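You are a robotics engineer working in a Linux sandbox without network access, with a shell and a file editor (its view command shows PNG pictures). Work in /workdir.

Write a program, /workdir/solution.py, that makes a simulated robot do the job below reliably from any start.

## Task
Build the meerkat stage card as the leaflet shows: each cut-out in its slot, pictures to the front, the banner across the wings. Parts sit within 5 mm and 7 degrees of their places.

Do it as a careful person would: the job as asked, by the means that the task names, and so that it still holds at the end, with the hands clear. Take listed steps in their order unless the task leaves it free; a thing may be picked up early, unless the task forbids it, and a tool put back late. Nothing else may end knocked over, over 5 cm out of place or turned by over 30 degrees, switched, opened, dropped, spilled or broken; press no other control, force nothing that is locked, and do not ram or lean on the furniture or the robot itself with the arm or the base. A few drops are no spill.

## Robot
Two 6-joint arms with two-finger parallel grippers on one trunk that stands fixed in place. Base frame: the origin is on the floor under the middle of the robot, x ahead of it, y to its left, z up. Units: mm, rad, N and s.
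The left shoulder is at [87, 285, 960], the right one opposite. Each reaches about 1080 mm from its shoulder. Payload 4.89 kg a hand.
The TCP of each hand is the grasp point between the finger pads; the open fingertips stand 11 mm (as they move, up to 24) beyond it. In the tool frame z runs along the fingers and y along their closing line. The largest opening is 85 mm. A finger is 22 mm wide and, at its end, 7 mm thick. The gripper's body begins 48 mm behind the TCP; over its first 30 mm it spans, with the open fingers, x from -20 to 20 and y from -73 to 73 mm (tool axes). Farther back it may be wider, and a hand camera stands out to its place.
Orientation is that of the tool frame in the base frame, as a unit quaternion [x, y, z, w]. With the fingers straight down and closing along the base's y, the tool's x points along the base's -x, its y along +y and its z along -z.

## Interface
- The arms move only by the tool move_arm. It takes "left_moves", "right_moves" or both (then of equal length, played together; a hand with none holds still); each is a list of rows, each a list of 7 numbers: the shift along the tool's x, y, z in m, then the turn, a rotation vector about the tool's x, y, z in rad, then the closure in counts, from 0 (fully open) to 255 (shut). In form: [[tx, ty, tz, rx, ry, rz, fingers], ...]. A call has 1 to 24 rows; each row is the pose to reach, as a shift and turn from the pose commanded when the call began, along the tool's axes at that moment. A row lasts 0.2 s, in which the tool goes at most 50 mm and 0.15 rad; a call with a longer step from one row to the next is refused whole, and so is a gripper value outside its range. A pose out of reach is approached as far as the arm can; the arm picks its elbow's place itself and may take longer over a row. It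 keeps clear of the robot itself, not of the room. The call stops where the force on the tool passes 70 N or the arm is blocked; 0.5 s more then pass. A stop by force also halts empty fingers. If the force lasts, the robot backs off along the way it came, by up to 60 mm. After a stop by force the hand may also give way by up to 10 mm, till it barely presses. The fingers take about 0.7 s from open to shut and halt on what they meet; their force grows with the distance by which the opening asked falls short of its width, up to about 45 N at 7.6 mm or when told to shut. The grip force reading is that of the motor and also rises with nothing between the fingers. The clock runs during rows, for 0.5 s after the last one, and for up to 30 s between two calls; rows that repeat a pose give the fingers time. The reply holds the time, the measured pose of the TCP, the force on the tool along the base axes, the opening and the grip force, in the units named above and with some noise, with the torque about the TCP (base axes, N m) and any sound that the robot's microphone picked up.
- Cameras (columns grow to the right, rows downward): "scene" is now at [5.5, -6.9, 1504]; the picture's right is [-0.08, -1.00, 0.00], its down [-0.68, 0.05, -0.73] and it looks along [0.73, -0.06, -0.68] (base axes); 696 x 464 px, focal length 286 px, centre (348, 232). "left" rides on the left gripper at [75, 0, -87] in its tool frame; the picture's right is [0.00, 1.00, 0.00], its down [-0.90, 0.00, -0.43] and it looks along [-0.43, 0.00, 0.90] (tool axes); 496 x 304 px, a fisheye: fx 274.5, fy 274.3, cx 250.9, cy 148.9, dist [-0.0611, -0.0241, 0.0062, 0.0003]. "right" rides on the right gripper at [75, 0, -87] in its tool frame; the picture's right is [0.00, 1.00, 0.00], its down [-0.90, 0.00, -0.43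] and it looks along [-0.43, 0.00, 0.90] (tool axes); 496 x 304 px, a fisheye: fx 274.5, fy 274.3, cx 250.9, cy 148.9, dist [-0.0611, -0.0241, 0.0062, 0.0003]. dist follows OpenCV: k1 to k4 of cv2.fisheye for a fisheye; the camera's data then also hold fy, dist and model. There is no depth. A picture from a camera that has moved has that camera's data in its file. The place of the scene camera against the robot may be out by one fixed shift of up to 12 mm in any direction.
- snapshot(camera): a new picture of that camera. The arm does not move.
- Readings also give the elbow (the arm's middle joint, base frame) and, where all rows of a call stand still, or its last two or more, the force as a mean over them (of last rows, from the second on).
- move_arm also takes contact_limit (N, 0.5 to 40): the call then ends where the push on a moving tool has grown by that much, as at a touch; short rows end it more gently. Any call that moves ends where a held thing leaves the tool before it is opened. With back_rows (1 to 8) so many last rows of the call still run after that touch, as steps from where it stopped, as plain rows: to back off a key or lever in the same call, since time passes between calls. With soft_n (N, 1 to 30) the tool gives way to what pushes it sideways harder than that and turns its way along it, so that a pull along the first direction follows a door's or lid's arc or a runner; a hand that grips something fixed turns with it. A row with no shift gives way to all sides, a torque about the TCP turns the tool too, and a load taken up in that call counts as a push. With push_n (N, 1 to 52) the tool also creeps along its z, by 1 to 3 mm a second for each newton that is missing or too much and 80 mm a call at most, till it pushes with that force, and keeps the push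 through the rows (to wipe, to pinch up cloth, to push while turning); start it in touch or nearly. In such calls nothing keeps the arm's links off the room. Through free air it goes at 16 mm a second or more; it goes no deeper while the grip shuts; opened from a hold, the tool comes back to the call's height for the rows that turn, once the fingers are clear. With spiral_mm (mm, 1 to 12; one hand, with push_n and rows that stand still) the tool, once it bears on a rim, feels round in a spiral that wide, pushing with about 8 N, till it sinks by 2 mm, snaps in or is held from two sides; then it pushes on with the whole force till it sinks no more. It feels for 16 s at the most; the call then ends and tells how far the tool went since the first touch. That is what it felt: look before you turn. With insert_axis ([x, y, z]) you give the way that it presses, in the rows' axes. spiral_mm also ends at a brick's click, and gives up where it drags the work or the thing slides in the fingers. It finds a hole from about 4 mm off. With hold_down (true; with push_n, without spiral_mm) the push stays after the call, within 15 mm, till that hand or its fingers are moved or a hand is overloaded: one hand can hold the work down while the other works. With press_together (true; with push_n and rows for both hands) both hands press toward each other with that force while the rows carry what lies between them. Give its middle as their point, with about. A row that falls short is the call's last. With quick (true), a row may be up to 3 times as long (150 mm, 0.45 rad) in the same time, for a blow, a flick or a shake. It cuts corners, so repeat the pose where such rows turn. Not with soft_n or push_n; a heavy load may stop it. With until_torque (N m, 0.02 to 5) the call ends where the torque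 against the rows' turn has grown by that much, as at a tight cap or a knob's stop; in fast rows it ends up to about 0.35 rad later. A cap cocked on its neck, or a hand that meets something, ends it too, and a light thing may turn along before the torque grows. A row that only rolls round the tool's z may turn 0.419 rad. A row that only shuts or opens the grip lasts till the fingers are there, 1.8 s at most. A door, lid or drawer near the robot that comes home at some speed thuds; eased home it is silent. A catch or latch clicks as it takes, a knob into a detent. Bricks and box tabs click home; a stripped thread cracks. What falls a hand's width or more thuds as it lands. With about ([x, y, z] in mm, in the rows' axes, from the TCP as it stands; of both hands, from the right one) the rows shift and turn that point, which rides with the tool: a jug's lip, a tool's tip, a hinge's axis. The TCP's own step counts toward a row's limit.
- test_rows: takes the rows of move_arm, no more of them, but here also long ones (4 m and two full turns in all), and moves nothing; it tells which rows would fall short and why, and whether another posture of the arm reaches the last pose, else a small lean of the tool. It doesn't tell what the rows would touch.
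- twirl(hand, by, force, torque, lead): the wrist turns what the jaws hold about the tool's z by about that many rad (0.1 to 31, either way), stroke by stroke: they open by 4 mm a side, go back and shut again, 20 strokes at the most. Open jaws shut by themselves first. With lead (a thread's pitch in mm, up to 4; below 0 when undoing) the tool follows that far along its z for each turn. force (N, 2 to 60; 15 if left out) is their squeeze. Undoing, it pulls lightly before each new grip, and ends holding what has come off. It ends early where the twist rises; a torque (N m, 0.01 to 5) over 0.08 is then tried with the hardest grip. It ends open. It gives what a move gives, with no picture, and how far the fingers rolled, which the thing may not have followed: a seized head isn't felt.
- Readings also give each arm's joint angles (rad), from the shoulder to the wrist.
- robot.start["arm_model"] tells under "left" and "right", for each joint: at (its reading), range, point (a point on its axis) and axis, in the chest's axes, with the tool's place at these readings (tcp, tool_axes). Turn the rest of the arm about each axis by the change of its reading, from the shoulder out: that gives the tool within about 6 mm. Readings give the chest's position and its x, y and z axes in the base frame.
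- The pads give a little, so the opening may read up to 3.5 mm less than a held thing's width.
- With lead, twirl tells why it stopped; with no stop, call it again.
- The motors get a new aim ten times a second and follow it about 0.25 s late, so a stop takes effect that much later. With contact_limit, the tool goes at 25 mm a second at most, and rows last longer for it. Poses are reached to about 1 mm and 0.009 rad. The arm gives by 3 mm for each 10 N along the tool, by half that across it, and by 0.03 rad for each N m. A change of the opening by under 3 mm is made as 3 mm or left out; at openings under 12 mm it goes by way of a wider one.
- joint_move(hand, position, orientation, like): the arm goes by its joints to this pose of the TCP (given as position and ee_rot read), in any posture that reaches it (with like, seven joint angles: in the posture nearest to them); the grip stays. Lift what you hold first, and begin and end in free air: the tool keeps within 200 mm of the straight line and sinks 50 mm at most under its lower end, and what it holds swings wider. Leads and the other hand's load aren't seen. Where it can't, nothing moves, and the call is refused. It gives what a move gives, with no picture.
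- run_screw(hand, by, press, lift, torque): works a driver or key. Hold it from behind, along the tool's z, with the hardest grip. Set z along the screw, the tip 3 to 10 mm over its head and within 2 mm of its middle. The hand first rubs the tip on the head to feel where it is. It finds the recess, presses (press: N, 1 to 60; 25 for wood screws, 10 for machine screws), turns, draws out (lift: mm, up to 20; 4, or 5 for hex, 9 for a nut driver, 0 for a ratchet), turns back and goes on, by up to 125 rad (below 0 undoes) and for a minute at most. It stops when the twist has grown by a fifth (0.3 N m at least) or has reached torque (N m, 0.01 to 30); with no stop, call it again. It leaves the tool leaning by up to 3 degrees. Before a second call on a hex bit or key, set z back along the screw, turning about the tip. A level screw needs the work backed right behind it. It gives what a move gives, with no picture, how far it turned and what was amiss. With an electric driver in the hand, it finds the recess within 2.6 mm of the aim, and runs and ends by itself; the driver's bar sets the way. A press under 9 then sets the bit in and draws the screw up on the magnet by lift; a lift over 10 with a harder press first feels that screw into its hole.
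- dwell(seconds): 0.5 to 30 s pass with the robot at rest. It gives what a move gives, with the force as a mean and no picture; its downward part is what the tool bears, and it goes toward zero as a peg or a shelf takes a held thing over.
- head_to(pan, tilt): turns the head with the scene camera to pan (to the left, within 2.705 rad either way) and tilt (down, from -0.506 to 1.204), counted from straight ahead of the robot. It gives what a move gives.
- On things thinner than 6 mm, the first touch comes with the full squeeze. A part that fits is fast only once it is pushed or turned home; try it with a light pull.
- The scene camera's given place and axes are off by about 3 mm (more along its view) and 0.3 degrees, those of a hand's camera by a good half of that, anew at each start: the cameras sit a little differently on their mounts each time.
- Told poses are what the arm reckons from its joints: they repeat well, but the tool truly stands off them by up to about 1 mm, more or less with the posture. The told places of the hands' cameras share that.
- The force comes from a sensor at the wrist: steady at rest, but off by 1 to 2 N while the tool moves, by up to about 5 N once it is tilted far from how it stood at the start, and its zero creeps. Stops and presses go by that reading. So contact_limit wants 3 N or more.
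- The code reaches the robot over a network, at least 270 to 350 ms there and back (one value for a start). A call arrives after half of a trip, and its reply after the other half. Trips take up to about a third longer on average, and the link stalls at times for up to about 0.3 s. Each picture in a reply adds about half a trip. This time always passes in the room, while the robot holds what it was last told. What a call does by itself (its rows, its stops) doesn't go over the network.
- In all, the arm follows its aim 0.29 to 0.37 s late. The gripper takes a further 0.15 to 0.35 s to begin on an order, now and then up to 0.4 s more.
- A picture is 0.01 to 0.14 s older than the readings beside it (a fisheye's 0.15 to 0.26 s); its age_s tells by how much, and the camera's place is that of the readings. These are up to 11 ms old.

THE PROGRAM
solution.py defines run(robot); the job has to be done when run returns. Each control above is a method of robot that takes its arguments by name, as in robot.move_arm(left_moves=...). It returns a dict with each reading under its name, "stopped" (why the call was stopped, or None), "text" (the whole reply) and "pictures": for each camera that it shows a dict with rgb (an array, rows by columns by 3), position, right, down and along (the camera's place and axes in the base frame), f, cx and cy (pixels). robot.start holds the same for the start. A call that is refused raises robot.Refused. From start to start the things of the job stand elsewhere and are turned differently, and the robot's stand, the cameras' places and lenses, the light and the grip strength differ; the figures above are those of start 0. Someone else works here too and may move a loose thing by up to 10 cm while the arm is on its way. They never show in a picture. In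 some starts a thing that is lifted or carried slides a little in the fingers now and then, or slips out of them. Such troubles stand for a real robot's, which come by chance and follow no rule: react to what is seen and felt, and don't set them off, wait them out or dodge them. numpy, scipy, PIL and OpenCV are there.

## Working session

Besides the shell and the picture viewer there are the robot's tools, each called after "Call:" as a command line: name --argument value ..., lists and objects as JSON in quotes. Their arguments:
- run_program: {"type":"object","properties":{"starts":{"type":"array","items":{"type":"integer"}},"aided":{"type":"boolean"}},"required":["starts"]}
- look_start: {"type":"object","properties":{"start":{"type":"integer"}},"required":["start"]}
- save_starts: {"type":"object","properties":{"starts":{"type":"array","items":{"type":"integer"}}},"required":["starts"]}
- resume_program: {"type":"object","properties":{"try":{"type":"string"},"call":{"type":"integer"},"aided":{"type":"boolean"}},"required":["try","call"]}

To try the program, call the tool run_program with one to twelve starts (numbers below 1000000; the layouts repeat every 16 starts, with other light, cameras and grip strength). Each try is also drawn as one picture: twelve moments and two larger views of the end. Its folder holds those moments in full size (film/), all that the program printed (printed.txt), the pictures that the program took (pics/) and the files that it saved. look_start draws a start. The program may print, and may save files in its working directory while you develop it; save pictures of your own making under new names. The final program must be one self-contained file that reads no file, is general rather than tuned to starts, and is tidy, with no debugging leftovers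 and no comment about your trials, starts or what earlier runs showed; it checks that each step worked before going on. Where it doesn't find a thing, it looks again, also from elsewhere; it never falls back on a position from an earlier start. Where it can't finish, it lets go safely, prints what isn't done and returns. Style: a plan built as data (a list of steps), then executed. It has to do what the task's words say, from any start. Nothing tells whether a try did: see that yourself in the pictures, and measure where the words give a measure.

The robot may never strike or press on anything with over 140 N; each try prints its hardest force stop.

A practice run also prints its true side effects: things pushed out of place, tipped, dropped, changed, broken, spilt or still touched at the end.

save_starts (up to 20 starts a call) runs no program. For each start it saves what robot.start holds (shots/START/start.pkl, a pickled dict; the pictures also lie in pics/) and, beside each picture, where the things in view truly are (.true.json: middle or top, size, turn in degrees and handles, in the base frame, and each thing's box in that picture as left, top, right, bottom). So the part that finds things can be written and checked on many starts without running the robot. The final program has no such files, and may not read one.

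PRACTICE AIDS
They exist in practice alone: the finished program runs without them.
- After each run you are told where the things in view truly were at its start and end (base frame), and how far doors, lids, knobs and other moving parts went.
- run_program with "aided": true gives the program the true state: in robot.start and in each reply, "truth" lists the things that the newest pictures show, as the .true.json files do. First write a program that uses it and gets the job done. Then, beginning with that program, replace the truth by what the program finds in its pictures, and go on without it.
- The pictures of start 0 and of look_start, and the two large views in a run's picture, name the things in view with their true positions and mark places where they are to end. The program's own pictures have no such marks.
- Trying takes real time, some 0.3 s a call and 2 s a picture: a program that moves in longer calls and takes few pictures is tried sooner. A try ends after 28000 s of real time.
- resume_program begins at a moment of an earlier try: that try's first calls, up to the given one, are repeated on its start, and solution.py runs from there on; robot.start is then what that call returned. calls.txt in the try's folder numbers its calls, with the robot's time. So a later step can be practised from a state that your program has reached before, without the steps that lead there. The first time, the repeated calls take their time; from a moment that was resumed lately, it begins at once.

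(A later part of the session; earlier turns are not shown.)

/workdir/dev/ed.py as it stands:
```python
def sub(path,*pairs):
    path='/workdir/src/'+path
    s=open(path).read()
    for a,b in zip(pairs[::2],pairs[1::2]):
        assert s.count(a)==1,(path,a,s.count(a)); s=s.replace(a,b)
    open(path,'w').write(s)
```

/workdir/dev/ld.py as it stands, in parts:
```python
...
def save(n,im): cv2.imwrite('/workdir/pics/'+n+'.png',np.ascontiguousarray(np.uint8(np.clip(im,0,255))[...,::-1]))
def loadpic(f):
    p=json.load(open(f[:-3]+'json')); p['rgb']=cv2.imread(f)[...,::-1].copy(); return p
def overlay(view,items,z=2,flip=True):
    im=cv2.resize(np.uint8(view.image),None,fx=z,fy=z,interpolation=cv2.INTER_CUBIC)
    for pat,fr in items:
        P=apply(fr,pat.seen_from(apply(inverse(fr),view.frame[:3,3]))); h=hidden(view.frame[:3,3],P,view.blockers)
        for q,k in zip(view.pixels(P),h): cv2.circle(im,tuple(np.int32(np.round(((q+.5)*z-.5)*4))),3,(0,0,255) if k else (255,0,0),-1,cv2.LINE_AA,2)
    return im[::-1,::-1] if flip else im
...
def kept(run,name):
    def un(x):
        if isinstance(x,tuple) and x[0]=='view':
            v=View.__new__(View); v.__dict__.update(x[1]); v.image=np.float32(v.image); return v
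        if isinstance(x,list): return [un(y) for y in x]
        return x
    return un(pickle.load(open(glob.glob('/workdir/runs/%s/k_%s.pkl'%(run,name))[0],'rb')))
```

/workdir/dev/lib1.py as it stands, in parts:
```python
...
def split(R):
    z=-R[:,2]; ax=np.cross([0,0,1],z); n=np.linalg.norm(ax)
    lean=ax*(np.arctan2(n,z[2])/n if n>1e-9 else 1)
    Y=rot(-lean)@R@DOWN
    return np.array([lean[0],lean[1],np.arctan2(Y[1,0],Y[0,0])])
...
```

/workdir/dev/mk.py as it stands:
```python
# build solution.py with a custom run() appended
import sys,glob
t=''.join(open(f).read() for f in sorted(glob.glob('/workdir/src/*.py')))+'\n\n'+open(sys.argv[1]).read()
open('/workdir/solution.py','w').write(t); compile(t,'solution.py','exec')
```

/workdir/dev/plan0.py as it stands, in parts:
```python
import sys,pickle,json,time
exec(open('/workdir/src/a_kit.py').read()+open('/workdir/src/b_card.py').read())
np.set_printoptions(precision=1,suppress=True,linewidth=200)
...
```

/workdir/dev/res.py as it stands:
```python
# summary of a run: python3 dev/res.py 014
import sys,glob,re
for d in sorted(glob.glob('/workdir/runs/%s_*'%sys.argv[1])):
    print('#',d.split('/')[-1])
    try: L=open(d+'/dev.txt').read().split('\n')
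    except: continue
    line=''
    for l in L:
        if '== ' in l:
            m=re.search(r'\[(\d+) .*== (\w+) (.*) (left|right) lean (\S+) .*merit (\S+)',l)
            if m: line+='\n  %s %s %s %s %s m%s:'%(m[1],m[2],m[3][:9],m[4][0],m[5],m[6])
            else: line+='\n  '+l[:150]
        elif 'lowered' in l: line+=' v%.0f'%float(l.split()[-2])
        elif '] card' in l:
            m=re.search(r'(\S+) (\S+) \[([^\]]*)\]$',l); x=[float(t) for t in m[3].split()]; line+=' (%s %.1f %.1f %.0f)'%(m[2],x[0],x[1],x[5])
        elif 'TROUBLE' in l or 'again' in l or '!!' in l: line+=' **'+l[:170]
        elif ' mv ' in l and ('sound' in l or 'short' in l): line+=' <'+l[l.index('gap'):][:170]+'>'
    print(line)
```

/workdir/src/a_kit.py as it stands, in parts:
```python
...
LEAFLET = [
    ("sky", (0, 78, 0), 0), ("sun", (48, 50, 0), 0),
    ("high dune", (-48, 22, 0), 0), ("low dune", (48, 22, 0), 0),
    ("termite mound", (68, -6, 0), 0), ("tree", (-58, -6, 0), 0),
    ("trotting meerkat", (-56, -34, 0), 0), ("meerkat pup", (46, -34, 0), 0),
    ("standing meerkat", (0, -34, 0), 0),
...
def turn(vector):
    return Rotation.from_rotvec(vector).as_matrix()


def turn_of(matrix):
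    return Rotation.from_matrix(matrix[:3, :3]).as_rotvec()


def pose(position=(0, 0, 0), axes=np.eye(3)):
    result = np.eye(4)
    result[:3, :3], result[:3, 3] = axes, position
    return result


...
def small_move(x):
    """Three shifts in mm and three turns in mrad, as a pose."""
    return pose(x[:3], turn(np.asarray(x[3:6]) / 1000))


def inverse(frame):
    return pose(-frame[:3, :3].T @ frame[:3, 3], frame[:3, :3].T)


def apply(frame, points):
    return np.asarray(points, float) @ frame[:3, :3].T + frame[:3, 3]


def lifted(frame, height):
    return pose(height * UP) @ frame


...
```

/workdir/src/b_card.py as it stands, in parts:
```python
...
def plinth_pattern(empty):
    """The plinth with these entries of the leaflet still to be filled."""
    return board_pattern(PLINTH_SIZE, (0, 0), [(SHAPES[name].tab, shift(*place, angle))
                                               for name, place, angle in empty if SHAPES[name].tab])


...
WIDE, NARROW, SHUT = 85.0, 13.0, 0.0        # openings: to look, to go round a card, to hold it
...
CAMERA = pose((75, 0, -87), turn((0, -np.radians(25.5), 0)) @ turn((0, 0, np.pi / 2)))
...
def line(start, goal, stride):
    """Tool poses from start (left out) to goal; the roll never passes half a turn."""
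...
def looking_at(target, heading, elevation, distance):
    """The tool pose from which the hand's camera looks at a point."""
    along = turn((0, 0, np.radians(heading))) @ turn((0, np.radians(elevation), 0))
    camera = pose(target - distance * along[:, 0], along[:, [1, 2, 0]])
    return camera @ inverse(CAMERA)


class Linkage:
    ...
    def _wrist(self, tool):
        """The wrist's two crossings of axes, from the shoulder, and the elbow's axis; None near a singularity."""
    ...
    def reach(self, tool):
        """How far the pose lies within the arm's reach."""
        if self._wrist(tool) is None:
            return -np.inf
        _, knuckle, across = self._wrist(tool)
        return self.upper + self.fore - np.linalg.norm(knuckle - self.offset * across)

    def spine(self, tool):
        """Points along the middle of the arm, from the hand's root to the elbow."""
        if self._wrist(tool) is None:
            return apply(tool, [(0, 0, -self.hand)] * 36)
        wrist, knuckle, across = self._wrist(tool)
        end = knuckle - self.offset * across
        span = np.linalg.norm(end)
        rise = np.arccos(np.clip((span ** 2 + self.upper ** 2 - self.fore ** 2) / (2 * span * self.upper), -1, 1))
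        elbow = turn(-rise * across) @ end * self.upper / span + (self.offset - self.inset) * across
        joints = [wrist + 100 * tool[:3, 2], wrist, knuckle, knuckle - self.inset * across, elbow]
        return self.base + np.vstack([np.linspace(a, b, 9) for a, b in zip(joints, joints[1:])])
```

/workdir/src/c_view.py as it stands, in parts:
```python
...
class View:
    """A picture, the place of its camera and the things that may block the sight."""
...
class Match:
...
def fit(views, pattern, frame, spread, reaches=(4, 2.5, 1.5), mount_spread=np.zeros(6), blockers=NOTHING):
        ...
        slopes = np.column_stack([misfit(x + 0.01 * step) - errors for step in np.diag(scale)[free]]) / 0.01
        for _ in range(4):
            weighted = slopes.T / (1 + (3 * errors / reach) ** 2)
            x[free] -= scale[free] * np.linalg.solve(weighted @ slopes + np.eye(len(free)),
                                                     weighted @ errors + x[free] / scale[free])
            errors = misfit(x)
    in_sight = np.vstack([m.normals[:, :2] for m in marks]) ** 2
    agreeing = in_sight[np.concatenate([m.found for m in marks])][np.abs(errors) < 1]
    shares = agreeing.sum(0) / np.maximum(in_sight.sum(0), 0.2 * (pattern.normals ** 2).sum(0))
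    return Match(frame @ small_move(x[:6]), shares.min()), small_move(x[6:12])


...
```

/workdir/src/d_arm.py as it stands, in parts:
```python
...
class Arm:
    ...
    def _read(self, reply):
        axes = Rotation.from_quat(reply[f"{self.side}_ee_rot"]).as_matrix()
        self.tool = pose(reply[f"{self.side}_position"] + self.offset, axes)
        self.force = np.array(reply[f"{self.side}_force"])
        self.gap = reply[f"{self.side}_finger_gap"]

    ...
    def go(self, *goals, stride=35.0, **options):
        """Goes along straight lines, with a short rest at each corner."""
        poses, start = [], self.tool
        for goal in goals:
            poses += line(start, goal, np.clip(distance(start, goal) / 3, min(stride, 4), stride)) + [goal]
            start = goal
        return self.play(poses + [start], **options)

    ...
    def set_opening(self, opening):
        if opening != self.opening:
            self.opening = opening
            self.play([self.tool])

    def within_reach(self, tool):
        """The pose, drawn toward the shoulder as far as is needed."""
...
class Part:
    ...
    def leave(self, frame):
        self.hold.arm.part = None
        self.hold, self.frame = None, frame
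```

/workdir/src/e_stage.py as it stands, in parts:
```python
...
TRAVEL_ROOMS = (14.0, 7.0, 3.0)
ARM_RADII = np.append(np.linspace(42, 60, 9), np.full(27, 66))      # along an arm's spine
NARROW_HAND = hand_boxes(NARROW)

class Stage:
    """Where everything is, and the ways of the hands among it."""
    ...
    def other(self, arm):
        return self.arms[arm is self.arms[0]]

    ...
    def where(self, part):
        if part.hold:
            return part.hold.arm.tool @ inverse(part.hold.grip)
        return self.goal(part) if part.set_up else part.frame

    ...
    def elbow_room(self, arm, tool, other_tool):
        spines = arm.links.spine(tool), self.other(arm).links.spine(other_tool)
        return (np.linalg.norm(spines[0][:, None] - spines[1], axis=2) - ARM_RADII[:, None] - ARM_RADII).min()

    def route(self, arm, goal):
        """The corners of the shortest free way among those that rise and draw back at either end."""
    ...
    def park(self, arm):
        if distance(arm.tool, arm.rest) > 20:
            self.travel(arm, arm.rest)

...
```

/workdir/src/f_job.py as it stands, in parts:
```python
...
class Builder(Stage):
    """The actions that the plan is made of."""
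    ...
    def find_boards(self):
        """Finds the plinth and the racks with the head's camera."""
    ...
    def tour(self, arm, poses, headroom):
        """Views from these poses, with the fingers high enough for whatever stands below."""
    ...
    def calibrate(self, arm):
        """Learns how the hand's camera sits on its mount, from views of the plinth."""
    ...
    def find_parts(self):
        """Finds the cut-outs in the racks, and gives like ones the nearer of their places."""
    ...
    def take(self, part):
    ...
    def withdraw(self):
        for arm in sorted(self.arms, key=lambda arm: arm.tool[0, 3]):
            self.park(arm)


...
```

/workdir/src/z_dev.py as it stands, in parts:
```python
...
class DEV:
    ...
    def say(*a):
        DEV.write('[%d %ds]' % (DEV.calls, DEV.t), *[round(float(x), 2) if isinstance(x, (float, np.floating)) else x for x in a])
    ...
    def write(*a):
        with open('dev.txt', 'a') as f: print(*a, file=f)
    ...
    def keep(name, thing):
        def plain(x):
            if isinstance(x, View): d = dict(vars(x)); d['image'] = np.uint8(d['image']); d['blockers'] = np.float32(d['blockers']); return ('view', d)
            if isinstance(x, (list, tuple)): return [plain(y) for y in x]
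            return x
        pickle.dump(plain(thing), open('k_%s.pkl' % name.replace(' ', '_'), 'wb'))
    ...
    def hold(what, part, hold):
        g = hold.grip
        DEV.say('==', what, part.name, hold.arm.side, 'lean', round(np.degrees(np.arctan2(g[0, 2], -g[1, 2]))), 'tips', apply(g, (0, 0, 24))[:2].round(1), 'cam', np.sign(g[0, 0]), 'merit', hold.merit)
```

```bash
cd /workdir && python3 dev/res.py 015; grep -A9 "take high dune\|take low dune" runs/015_start6/dev.txt | cut -c1-200
```

```text
# 015_start0

  51 take sky l 30 m-0.2: (0.92 -0.8 0.1 4) v-0 (0.95 0.2 -0.2 -1)
  66 take sun l 20 m-1.22: (0.94 0.2 -0.5 4) v-0 (1.0 0.4 -0.5 3)
  80 take high dune r -10 m-4.64: (0.98 -0.2 0.3 -1) v14 v0 (0.74 -0.0 0.1 -8)
  98 take low dune r -40 m-1.1: (0.99 -0.1 -0.2 -7) v14 v14 v-0 (0.94 -0.3 -0.1 5)
  117 take termite m l 0 m0.01: (0.85 -0.1 0.1 7) v2 v1 (0.7 -0.3 -1.1 8)
  134 take tree r -10 m0.5: (0.81 0.0 1.1 -19) v1 (0.78 0.8 0.3 7)
  150 take trotting  r -40 m-3.4: (0.81 -0.9 1.3 4) v13 v2 (0.9 -0.3 0.4 -7)
  167 take meerkat p l 0 m0.65: (1.0 -1.0 -0.3 27) v14 v1 (0.89 0.2 0.6 -10)
  185 take standing  l 0 m0.1: (0.91 0.2 -0.8 -7) v14 v0 (0.96 -0.3 -0.1 2)
  201 take boulder l 0 m-2.34: (0.9 0.2 1.0 -19) v0 (0.88 -0.1 -0.2 -7)
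  215 take aloe l -20 m-0.34: **[224 555s] plinth again 0.0 [ -11.25 -125.16   -0.1    -0.25   -0.25   -2.05] **[224 555s] TROUBLE the plinth is not in sight **[227 559s] plinth again 0.05 [ -11.94 -125.17   -0.11   -0.24   -0.21   -1.58] **[227 559s] TROUBLE the plinth is not in sight
# 015_start4

  51 take sky l 40 m-2.59: (0.94 1.8 1.1 7) v14 v0 (0.96 0.4 -0.1 0)
  68 take sun l 30 m-3.14: (0.94 0.6 -0.2 3) v-1 (1.0 0.2 -0.1 5)
  82 take high dune r -40 m-0.59:
  89 pass high dune l 50 m-1.0: (0.95 1.5 1.4 11) (0.97 -0.2 -1.2 1) v-0 (0.83 0.6 -0.3 -4)
  110 take low dune r -40 m-1.5: (0.91 0.6 1.0 9) v15 v1 (0.61 0.3 -0.2 -7)
  128 take termite m l 10 m-0.46: (0.89 0.2 0.0 -6) v0 (0.82 -0.2 -0.8 -1)
  144 take tree r -30 m-0.38: (0.93 -0.0 0.8 -4) v14 v0 (0.94 1.3 0.3 11)
  162 take trotting  l -30 m-4.44: (0.87 1.8 0.0 -7) v1 (0.92 0.0 0.1 -9)
  178 take meerkat p l 0 m0.65: <gap 85.3   right hand out of reach, approached as far as the arm can: row 1 (row 1: the arm would meet the other arm; short by 22.0 mm and 0.017 rad)> **[179 454s] TROUBLE the right arm did not get through: it fell short
  179 take meerkat p l 0 m0.65: <gap 85.3   right hand out of reach, approached as far as the arm can: row 1 (row 1: the arm would meet the other arm; short by 34.0 mm and 0.035 rad)> **[180 455s] TROUBLE the right arm did not get through: it fell short
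  180 take standing  l 0 m-0.02: <gap 85.3   right hand out of reach, approached as far as the arm can: row 1 (row 1: the arm would meet the other arm; short by 34.0 mm and 0.035 rad)> **[181 457s] TROUBLE the right arm did not get through: it fell short
  181 take standing  l 0 m-0.02: <gap 85.3   right hand out of reach, approached as far as the arm can: row 1 (row 1: the arm would meet the other arm; short by 34.0 mm and 0.035 rad)> **[182 458s] TROUBLE the right arm did not get through: it fell short
  182 take boulder l -10 m-1.1: <gap 85.3   right hand out of reach, approached as far as the arm can: row 1 (row 1: the arm would meet the other arm; short by 34.0 mm and 0.035 rad)> **[183 459s] TROUBLE the right arm did not get through: it fell short
  183 take boulder l -10 m-1.1: <gap 85.3   right hand out of reach, approached as far as the arm can: row 1 (row 1: the arm would meet the other arm; short by 34.0 mm and 0.035 rad)> **[184 461s] TROUBLE the right arm did not get through: it fell short
  184 take aloe l 0 m0.81: <gap 85.3   right hand out of reach, approached as far as the arm can: row 1 (row 1: the arm would meet the other arm; short by 34.0 mm and 0.035 rad)> **[185 462s] TROUBLE the right arm did not get through: it fell short
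  185 take aloe l 0 m0.81: <gap 85.3   right hand out of reach, approached as far as the arm can: row 1 (row 1: the arm would meet the other arm; short by 34.0 mm and 0.035 rad)> **[186 464s] TROUBLE the right arm did not get through: it fell short
  186 take grass l 10 m-1.26: <gap 85.3   right hand out of reach, approached as far as the arm can: row 1 (row 1: the arm would meet the other arm; short by 34.0 mm and 0.035 rad)> **[187 465s] TROUBLE the right arm did not get through: it fell short
  187 take grass l 10 m-1.26: <gap 85.3   right hand out of reach, approached as far as the arm can: row 1 (row 1: the arm would meet the other arm; short by 34.0 mm and 0.035 rad)> **[188 467s] TROUBLE the right arm did not get through: it fell short
  188 take grass r 0 m-0.04: (0.87 -0.5 0.9 -1) v14 v1 (0.69 0.2 -0.7 4)
  206 take wing l 0 m0.77: (0.93 1.8 0.5 7) v0 (0.47 0.5 0.0 14)
  222 take wing r 0 m0.77: (0.95 -0.4 0.5 0) v-0 (0.75 0.2 -0.3 -17)
  238 take banner r -10 m-0.3: (0.88 -0.4 0.9 3) v0 (0.97 -1.1 -0.8 -1)
# 015_start6

  51 take sky l 40 m-0.37: (0.94 1.3 -0.2 5) v-0 (0.99 -0.3 -0.4 -3)
  66 take sun l 30 m-2.4: (0.87 1.3 0.8 10) v-0 (1.0 -0.4 -0.2 3)
  80 take high dune r 0 m-2.24: **[86 197s] TROUBLE the high dune slipped out of the fingers **[86 197s] TROUBLE the high dune was not found
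  86 take low dune r -40 m-1.1: **[93 217s] TROUBLE the low dune slipped out of the fingers **[93 217s] TROUBLE the low dune was not found
  93 take termite m r -40 m-0.24: (0.92 -0.7 0.3 4) v10 v4 v1 (0.75 -0.3 -0.7 -4)
  110 take tree r 0 m0.76: (0.84 -0.9 -4.2 -14) (0.8 0.7 0.0 3) v1 (0.73 0.6 0.2 4)
  128 take trotting  r -40 m-3.36: (0.84 -0.6 1.1 -7) v0 (0.84 -0.2 0.5 -4)
  143 take meerkat p l 0 m0.65: (0.96 -0.3 -0.5 30) v0 (0.89 0.5 0.4 13)
  159 take standing  l 0 m0.15: (0.85 0.4 0.6 -2) v-0 (0.98 -0.3 -0.2 -2)
  173 take boulder l 0 m-2.34: (0.88 -0.4 0.1 4) v0 (0.92 0.1 -0.3 -1)
  187 take aloe r -20 m-0.35: **[197 477s] plinth again 0.0 [ -39.25 -125.61    0.09   -0.27   -0.41   -0.91] **[197 477s] TROUBLE the plinth is not in sight **[200 481s] plinth again 0.0 [  -3.25 -126.23    0.13   -0.29   -0.41   -0.69] **[200 481s] TROUBLE the plinth is not in sight
[80 178s] == take high dune right lean 0 tips [-20.   42.2] cam 1.0 merit -2.24
      mv l 21 [ 559.   449.1 1050.7] err [-0.8 -1.   0.6  6.  -4.   0. ] f [-0.1  0.1 -0.5] gap 12.8  
      mv r 1 [807.6 -99.7 852.2] err [ 0.2 -0.5 -0.1  0.   0.   0. ] f [-0.3 -0.7 -1.7] gap 13.6  
      mv r 21 [ 805.3 -363.5  854.4] err [ 0.9 -0.2  0.7 -0.3 -1.3  6.1] f [ 0.3  0.4 -0.5] gap 13.6  
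      mv r 9 [ 804.7 -363.4  823.5] err [ 0.3 -0.1 -0.2 -0.3  1.5 -5.2] f [ 0.4  0.4 -0.2] gap 13.6 {'contact_limit': 8} 
      mv r 1 [ 804.7 -363.4  823.6] err [0.  0.  0.1 0.  0.  0. ] f [ 0.8  0.3 -0.2] gap 2.8  
      mv r 7 [ 804.4 -363.7  853.8] err [-0.3 -0.3  0.2 -0.  -2.8 -0. ] f [ 0.4 -0.2 -1.2] gap 0.0  stopped in row 7 (right hand): the held thing left the tool; the commanded pose is now the
[86 197s] TROUBLE the high dune slipped out of the fingers
[86 197s] TROUBLE the high dune was not found
[86 197s] == take low dune right lean -40 tips [15.1 24.2] cam -1.0 merit -1.1
      mv r 1 [ 804.4 -363.8  853.8] err [ 0.  -0.1  0.   0.   2.8  0. ] f [ 0.   0.  -1.4] gap 12.8  
      mv r 24 [760.5  48.6 834.9] err [-0.3  0.8 -0.2 -4.3 -0.6 -0.5] f [-0.3 -0.5 -0.1] gap 12.8  
      mv r 8 [749.7 149.9 830.6] err [-0.2 -0.8  0.1  2.6 -0.6 -0.5] f [ 0.1 -1.3 -0.5] gap 12.8  
      mv r 9 [750.3 151.  800.4] err [ 0.4  0.3 -0.1  2.6 -0.6 -0.5] f [-0.3 -0.5 -0.1] gap 12.8 {'contact_limit': 8} 
      mv r 1 [749.9 151.  800.5] err [-0.4  0.   0.1 -0.   2.7  1. ] f [-1.3 -0.5 -0.1] gap 3.2  
      mv r 7 [749.9 150.9 830.4] err [ 0.  -0.1 -0.1  0.  -2.7 -1. ] f [ 0.1 -0.5 -0.6] gap 2.8  
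      mv r 15 [ 843.1 -128.5  859.1] err [ 1.3 -0.4 28.5  3.5  1.6  3.5] f [ 0.1 -0.6 -0.3] gap 0.0  stopped in row 11 (right hand): the held thing left the tool; the commanded pose is now th
[93 217s] TROUBLE the low dune slipped out of the fingers
[93 217s] TROUBLE the low dune was not found
```

```bash
cd /workdir && python3 - <<'E'
exec(open('/workdir/dev/ld.py').read())
ims=[]
for run in ('015_start0','015_start6'):
  for f in sorted(glob.glob(f'runs/{run}/k_*_plinth.pkl'))[-2:]:
    v,su,guess,fr,cards=kept(run,f.split('/k_')[1][:-4])
    pattern = plinth_pattern([e for e, s in zip(LEAFLET, su) if not s])
    v.blockers=np.vstack([v.blockers,cards])
    ims.append(overlay(v,[(pattern,fr)],2))
save('a',np.vstack([np.hstack(ims[0:2]),np.hstack(ims[2:4])]))
E
```

```text
(no output)
```

View /workdir/pics/a.png

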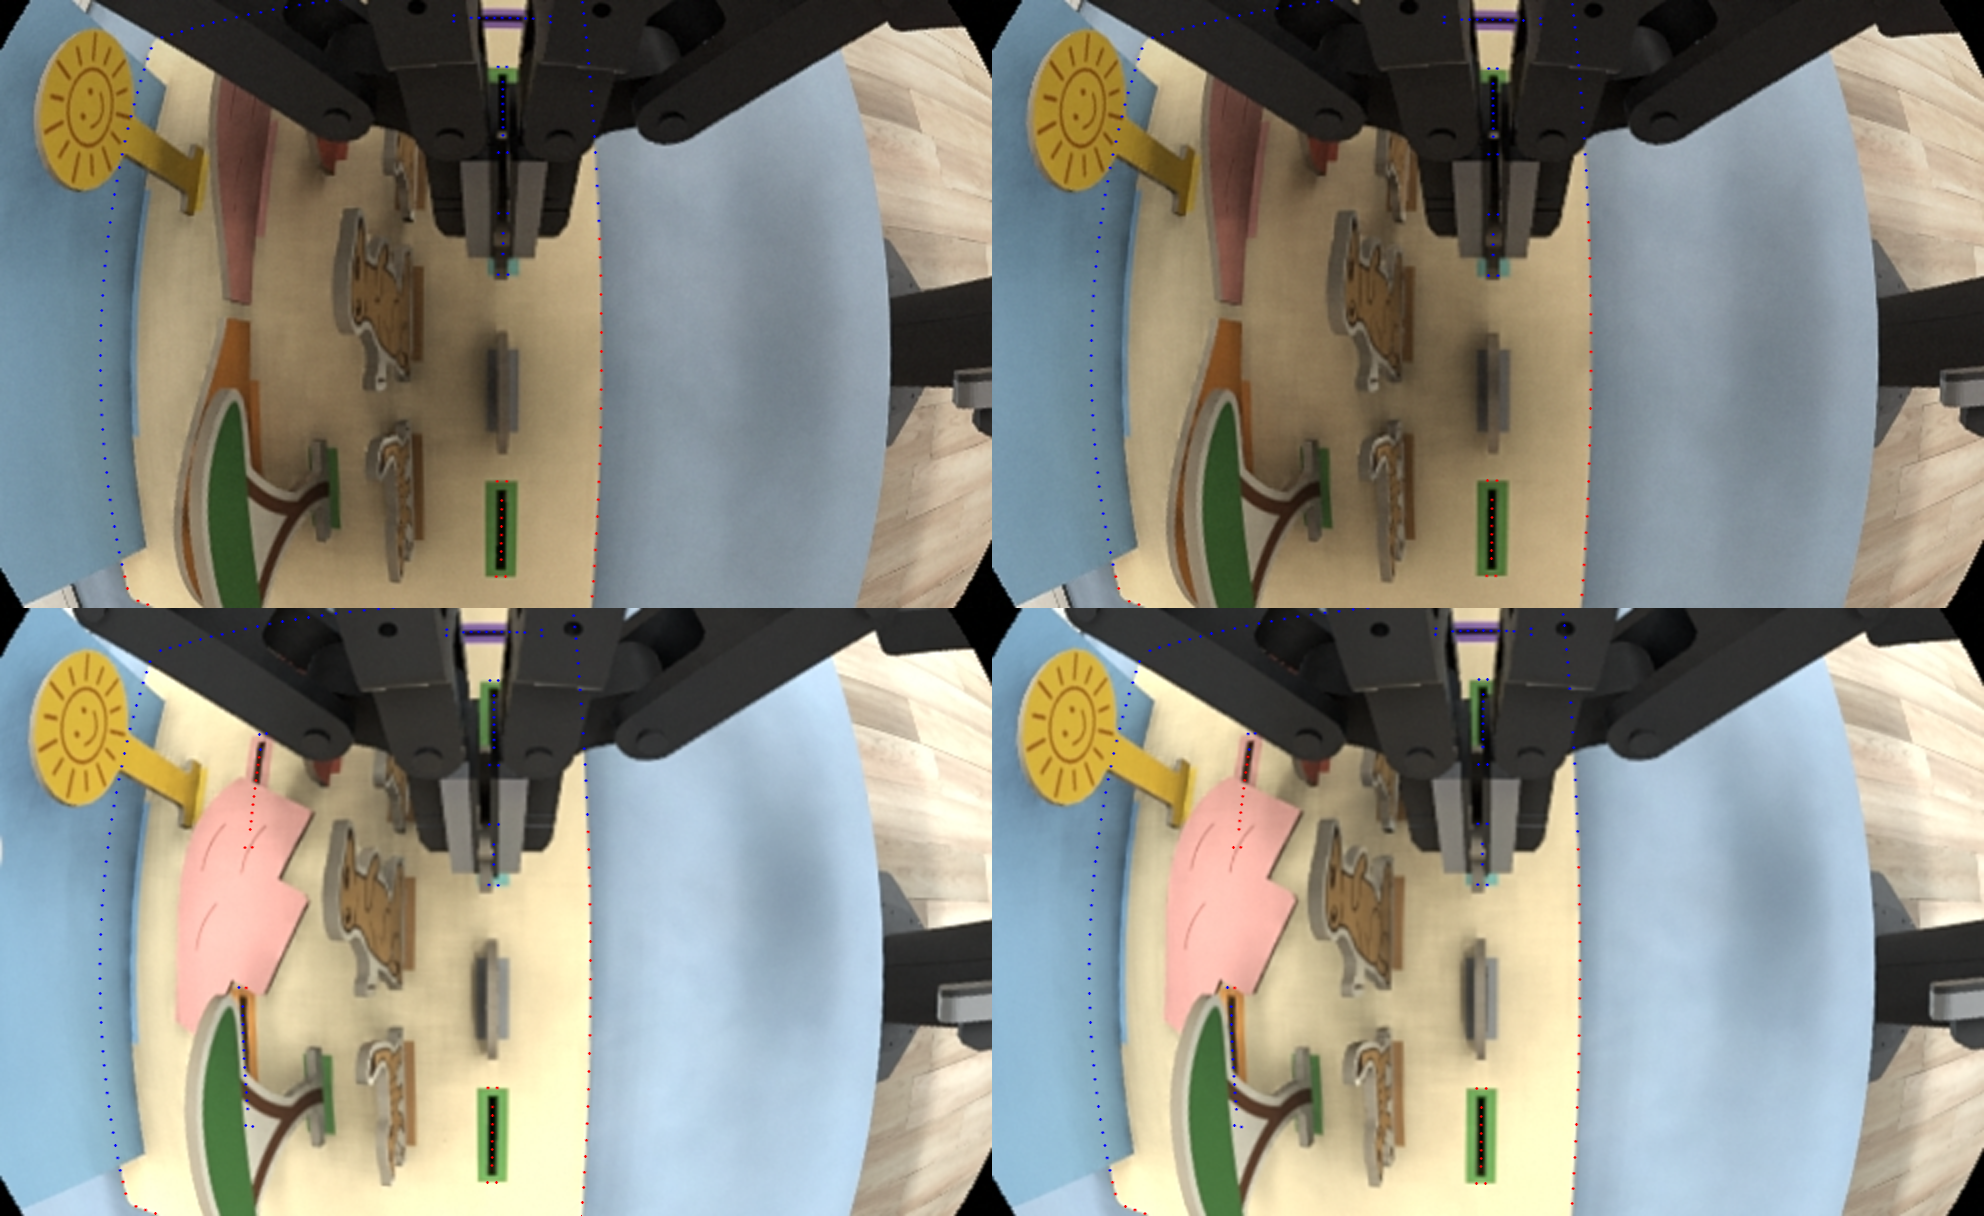

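```bash
cd /workdir && grep -A19 "take trotting" runs/015_start4/dev.txt | cut -c1-200; sed -n 178,184p runs/015_start4/calls.txt; python3 - <<'E'
exec(open('/workdir/dev/ld.py').read())
class R: start=pickle.load(open('/workdir/shots/4/start.pkl','rb'))
S=Stage(R); L,Rt=S.arms
lt=kept('015_start4',sorted(glob.glob('runs/015_start4/k_1[67]*_plinth.pkl'))[-3].split('/k_')[1][:-4])[0].frame@inverse(CAMERA)
rt=kept('015_start4',sorted(glob.glob('runs/015_start4/k_17*_trot*.pkl'))[-1].split('/k_')[1][:-4])[0].frame@inverse(CAMERA)
print(lt,rt); print(L.links.spine(lt)[[0,9,18,27,35]],Rt.links.spine(rt)[[0,9,18,27,35]])
for t in [rt]+line(rt,Rt.rest,35)[:5]:
    D=np.linalg.norm(L.links.spine(lt)[:,None]-Rt.links.spine(t)[None],axis=2); print(D.min(),np.unravel_index(D.argmin(),D.shape))
E
```

```text
[162 410s] == take trotting meerkat left lean -30 tips [14.9 38. ] cam -1.0 merit -4.44
      mv r 21 [ 559.1 -450.2 1049.6] err [-0.8 -0.1 -0.4 -2.   0.  -6. ] f [0.1 0.  0.1] gap 12.8  
      mv l 1 [743.7 109.6 918.1] err [ 0.1  0.  -0.1  0.   0.   0. ] f [0.1 0.3 0.6] gap 13.3  
      mv l 20 [800.  353.8 847. ] err [-0.2 -0.2 -0.  -0.3 -1.6  4.4] f [-1.6 -0.4 -0.8] gap 13.3  
      mv l 8 [799.9 353.8 817.6] err [-0.3 -0.2  0.6 -0.3 -2.2 -4.6] f [-2.  -0.8 -0.2] gap 13.3 {'contact_limit': 8} 
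      mv l 1 [799.9 354.8 817.7] err [ 0.   1.   0.1  0.   8.9 -0.5] f [-1.9 -0.7 -0.1] gap 3.2  
      mv l 7 [800.1 353.9 847.3] err [ 0.2 -0.9 -0.4  0.   0.   0. ] f [-1.5 -0.9 -0.6] gap 2.9  
      mv l 10 [836.6  80.4 846.8] err [ 0.1  0.6 -0.3  5.7 -1.9  3.7] f [-1.7 -0.8 -0.1] gap 2.9  
      mv r 1 [ 559.3 -449.8 1049.5] err [ 0.2  0.4 -0.1 -0.   0.   6. ] f [ 0.4 -0.3  0. ] gap 85.3  
      mv r 17 [676.4  48.5 956. ] err [ 0.1  0.   1.4  4.9  0.7 -4.9] f [ 0.8 -0.7  0.7] gap 85.3  
[172 441s] plinth 1.0 [ 0.61  0.14  0.11 -0.27  0.18 -0.76]
[173 441s] plinth 0.97 [-0.54 -0.63 -0.03  0.42 -1.46 -0.17]
[173 441s] card trotting meerkat 0.62 0.87 [ 1.77  0.02 -0.02  0.    0.   -6.83]
      mv l 5 [836.4  80.8 834.7] err [-0.3 -0.6  0.5 -5.  -2.3 -5.8] f [-1.6 -0.6  0. ] gap 2.9  
      mv l 18 [836.3  81.  817.9] err [-0.1  0.2  2.2  0.   0.   0. ] f [-1.3 -0.2  0.4] gap 3.2 {'contact_limit': 3} stopped in row 18 (left hand): the force on the tool changed by as much as was ask
[175 448s]   lowered to 0.7 0.4
      mv l 1 [836.3  80.9 817.9] err [ 0.  -0.1  0.   0.   0.   0. ] f [-1.4 -0.4  0.3] gap 12.8  
      mv l 6 [836.6  80.4 847.5] err [ 0.3 -0.5 -0.4  0.   0.   0. ] f [-1.5 -0.7 -0.3] gap 12.8  
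[178 452s] plinth 0.96 [-0.52 -0.67 -0.03  0.31 -1.48 -0.04]
[178 452s] card trotting meerkat 0.77 0.92 [ 0.01  0.13  0.   -0.   -0.   -8.55]
178 448.8 s move_arm
179 450.3 s move_arm
180 452.5 s move_arm
181 452.9 s snapshot
182 454.4 s move_arm
183 455.6 s move_arm
184 457.1 s move_arm
[[ -0.     1.     0.   836.59]
 [  0.86   0.     0.5   78.22]
 [  0.5    0.    -0.86 846.49]
 [  0.     0.     0.     1.  ]] [[ -0.82  -0.34   0.46 678.12]
 [ -0.29   0.94   0.17  49.22]
 [ -0.5    0.01  -0.87 957.33]
 [  0.     0.     0.     1.  ]]
[[ 836.55    6.89  969.42]
 [ 836.52  -43.29 1055.91]
 [ 746.14   -6.25 1077.37]
 [ 794.34  111.32 1077.37]
 [ 431.8   259.93 1089.44]] [[ 612.14   24.68 1080.73]
 [ 565.69    7.41 1167.59]
 [ 489.21  -34.18 1118.43]
 [ 549.89 -145.78 1118.43]
 [ 254.66 -306.3  1320.21]]
137.5719745903509 (np.int64(17), np.int64(0))
138.36793596205408 (np.int64(17), np.int64(0))
146.73996814187646 (np.int64(17), np.int64(0))
161.4740866118315 (np.int64(17), np.int64(0))
180.98939038646495 (np.int64(17), np.int64(0))
203.8892311394208 (np.int64(17), np.int64(0))
```

```bash
cd /workdir && grep -A3 "take meerkat pup" runs/015_start4/dev.txt | head -8| cut -c1-400; grep -A5 "take grass right" runs/015_start4/dev.txt | cut -c1-200;  python3 - <<'E'
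exec(open('/workdir/dev/ld.py').read())
class R: start=pickle.load(open('/workdir/shots/4/start.pkl','rb'))
print(np.array(R.start['arm_model']['right']['range']),R.start['right_joint angles'])
E
```

```text
[178 452s] == take meerkat pup left lean 0 tips [-4.  14.2] cam 1.0 merit 0.65
      mv r 17 [673.4  35.8 958.4] err [ 113.5  485.9  -91.6   95.4 -497.5  326.9] f [ 0.7 -0.5  0.4] gap 85.3   right hand out of reach, approached as far as the arm can: row 1 (row 1: the arm would meet the other arm; short by 22.0 mm and 0.017 rad)
[179 454s] TROUBLE the right arm did not get through: it fell short
[179 454s] == take meerkat pup left lean 0 tips [-4.  14.2] cam 1.0 merit 0.65
      mv r 17 [673.6  35.8 958.4] err [ 113.7  485.9  -91.6   95.4 -497.5  326.9] f [ 1.  -0.4  0.5] gap 85.3   right hand out of reach, approached as far as the arm can: row 1 (row 1: the arm would meet the other arm; short by 34.0 mm and 0.035 rad)
[180 455s] TROUBLE the right arm did not get through: it fell short
[180 455s] == take standing meerkat left lean 0 tips [ 1.  54.2] cam 1.0 merit -0.02
[188 467s] == take grass right lean 0 tips [1.  8.2] cam 1.0 merit -0.04
      mv l 23 [ 559.4  449.3 1051. ] err [-0.5 -0.6  1.   4.  -4.  -2. ] f [ 0.1 -1.1  0.2] gap 12.8  
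      mv r 1 [673.6  35.9 958.4] err [0.1 0.1 0.  0.  0.  0. ] f [ 0.6 -0.9  0.5] gap 13.3  
      mv r 16 [ 855.9 -175.5  821.1] err [ 0.4 -0.4  0.7 -4.4 -3.6 -0.8] f [ 0.5 -0.5 -0.5] gap 13.3  
      mv r 9 [ 855.6 -175.1  790.1] err [ 0.1  0.  -0.3  4.1 -0.8 -0.8] f [ 0.4 -0.4 -0.2] gap 13.3 {'contact_limit': 8} 
      mv r 1 [ 854.9 -175.   790.6] err [-0.7  0.1  0.5 -0.  11.3 -1.4] f [-2.5 -0.6  0.3] gap 2.9  
[[-2.97  2.97]
 [-1.66  1.95]
 [ 0.    0.  ]
 [ 0.03  2.86]
 [-1.15  4.76]
 [-2.97  2.97]
 [-3.05  3.05]] [0.239, 0.278, 0.0, 1.606, 1.883, 1.571, 0.239]
```

```bash
cd /workdir && python3 - <<'E'
exec(open('dev/ed.py').read())
s=open('src/b_card.py').read()
i=s.index('    def spine(self, tool):')
s=s[:i]+'''    def spine(self, tool):
        """Points along the middles of the links and the joints' housings, from the hand's root to the elbow."""
        if self._wrist(tool) is None:
            return apply(tool, [(0, 0, -self.hand)])
        wrist, knuckle, across = self._wrist(tool)
        end = knuckle - self.offset * across
        span = np.linalg.norm(end)
        rise = np.arccos(np.clip((span ** 2 + self.upper ** 2 - self.fore ** 2) / (2 * span * self.upper), -1, 1))
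        elbow = turn(-rise * across) @ end * self.upper / span + (self.offset - self.inset) * across
        cuff = knuckle - self.inset * across
        links = [(wrist + 100 * tool[:3, 2], wrist - 40 * tool[:3, 2]), (wrist, 1.5 * knuckle - 0.5 * wrist),
                 (knuckle, 1.3 * cuff - 0.3 * knuckle), (cuff, elbow)]
        return self.base + np.vstack([np.linspace(a, b, 10) for a, b in links])
'''
open('src/b_card.py','w').write(s)
E
python3 - <<'E'
exec(open('/workdir/dev/ld.py').read())
import re
class R: start=pickle.load(open('/workdir/shots/0/start.pkl','rb'))
L,Rt=Stage(R).arms
def dist(lt,rt):
    D=np.linalg.norm(L.links.spine(lt)[:,None]-Rt.links.spine(rt)[None],axis=2); return [D.min(),*np.unravel_index(D.argmin(),D.shape)]
res=[]
for lt,poses,text in pickle.load(open('/workdir/runs/013_start0/guard.pkl','rb')):
    m=re.search(r'[rR]ows? (\d+)[^;]*?other arm',text)
    if m: k=int(m.group(1))-1; res.append(dist(lt,poses[k-1])+dist(lt,poses[k]))
res=np.array(res); print(res[np.argsort(-res[:,3])][:6].round().astype(int))
for run in ('012_start0','012_start9'):
    fl=sorted(glob.glob(f'runs/{run}/pics/*_left.json'))[-1]; fr=sorted(glob.glob(f'runs/{run}/pics/*_right.json'))[-1]
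    print(dist(*[View(loadpic(f[:-4]+'png')).frame@inverse(CAMERA) for f in (fl,fr)]))
lt=kept('015_start4',sorted(glob.glob('runs/015_start4/k_1[67]*_plinth.pkl'))[-3].split('/k_')[1][:-4])[0].frame@inverse(CAMERA)
rt=kept('015_start4',sorted(glob.glob('runs/015_start4/k_17*_trot*.pkl'))[-1].split('/k_')[1][:-4])[0].frame@inverse(CAMERA)
print(dist(lt,rt),dist(lt,pose((-3,-13,1))@rt))
E
```

```text
[[89  9  5 78  9  5]
 [89 17  9 76 17  9]
 [89  0  1 76  0  1]
 [90 16  8 75 16  8]
 [87 12  3 75 12  3]
 [85  0  0 74  0  0]]
[np.float64(74.58480192014669), np.int64(19), np.int64(3)]
[np.float64(72.45001049170307), np.int64(19), np.int64(5)]
[np.float64(89.97793402871247), np.int64(19), np.int64(0)] [np.float64(92.03926353537237), np.int64(19), np.int64(0)]
```

```bash
cd /workdir && python3 - <<'E'
exec(open('dev/ed.py').read())
sub('e_stage.py','''ARM_RADII = np.append(np.linspace(42, 60, 9), np.full(27, 66))      # along an arm's spine
''','''ARM_GIRTH = 100.0       # the middles of the two arms stay this far apart
''','''        return (np.linalg.norm(spines[0][:, None] - spines[1], axis=2) - ARM_RADII[:, None] - ARM_RADII).min()
''','''        return np.linalg.norm(spines[0][:, None] - spines[1], axis=2).min() - ARM_GIRTH
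''')
sub('c_view.py','''    shares = agreeing.sum(0) / np.maximum(in_sight.sum(0), 0.2 * (pattern.normals ** 2).sum(0))
    return Match(frame @ small_move(x[:6]), shares.min()), small_move(x[6:12])
''','''    overall = len(agreeing) / max(len(in_sight), 0.12 * len(pattern.points))
    each_way = (agreeing.sum(0) + 5 * overall) / (in_sight.sum(0) + 5)
    return Match(frame @ small_move(x[:6]), min(overall, *each_way)), small_move(x[6:12])
''')
E
cat > dev/x_drop.py <<'E'
def run(robot):
    b=Builder(robot); b.find_boards()
    for arm in b.arms: b.calibrate(arm)
    b.find_parts()
    seed=int(abs(robot.start['right_position'][0]*10))+int(abs(robot.start['left_position'][1]*10)); rng=np.random.default_rng(seed)
    skip=rng.integers(0,3)
    for k,part in enumerate(b.parts):
        try:
            b.take(part)
            if k%3!=skip:
                for a in (b.pass_on,b.line_up,b.insert,b.confirm): a(part)
                continue
            arm=part.hold.arm
            goal=lifted(b.goal(part)@part.hold.grip,part.lift)
            if arm.reach(goal)<5: goal=arm.within_reach(lifted(goal,60))
            poses=[]; s=arm.tool
            for c in b.route(arm,goal): poses+=line(s,c,35); s=c
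            n=rng.integers(0,len(poses)); poses=poses[max(0,n-20):n+1] if n<=20 else poses[:21]
            rows=[np.hstack([(inverse(arm.tool)@g)[:3,3]/1000,turn_of(inverse(arm.tool)@g),255 if j<len(poses)-2 else 200]).tolist() for j,g in enumerate(poses)]
            rep=robot.move_arm(**{arm.side+'_moves':rows}); arm._read(rep)
            lost=b.where(part); part.leave(None); arm.opening=SHUT; arm.set_opening(NARROW)
            arm.go(lifted(arm.tool,80))
            spot=np.array([lost[0,3],lost[1,3],b.level])
            arm=min(b.arms,key=lambda a:np.linalg.norm(a.base-spot))
            b.park(b.other(arm)); arm.set_opening(WIDE)
            views=b.tour(arm,[looking_at(spot,h,e,270) for h,e in ((0,50),(-60,58),(-110,72),(0,82),(110,72),(60,58))],145)
            tr=robot.snapshot(camera=arm.side).get('truth')
            DEV.keep('drop%02d'%k,(views,k,lost,b.plinth,b.racks,[(p.name,b.where(p),p.set_up) for p in b.parts],tr))
        except Trouble as t:
            DEV.say('TROUBLE',t)
            if part.hold: break
    b.withdraw()
E
python3 dev/mk.py dev/x_drop.py
```

```text
(no output)
```

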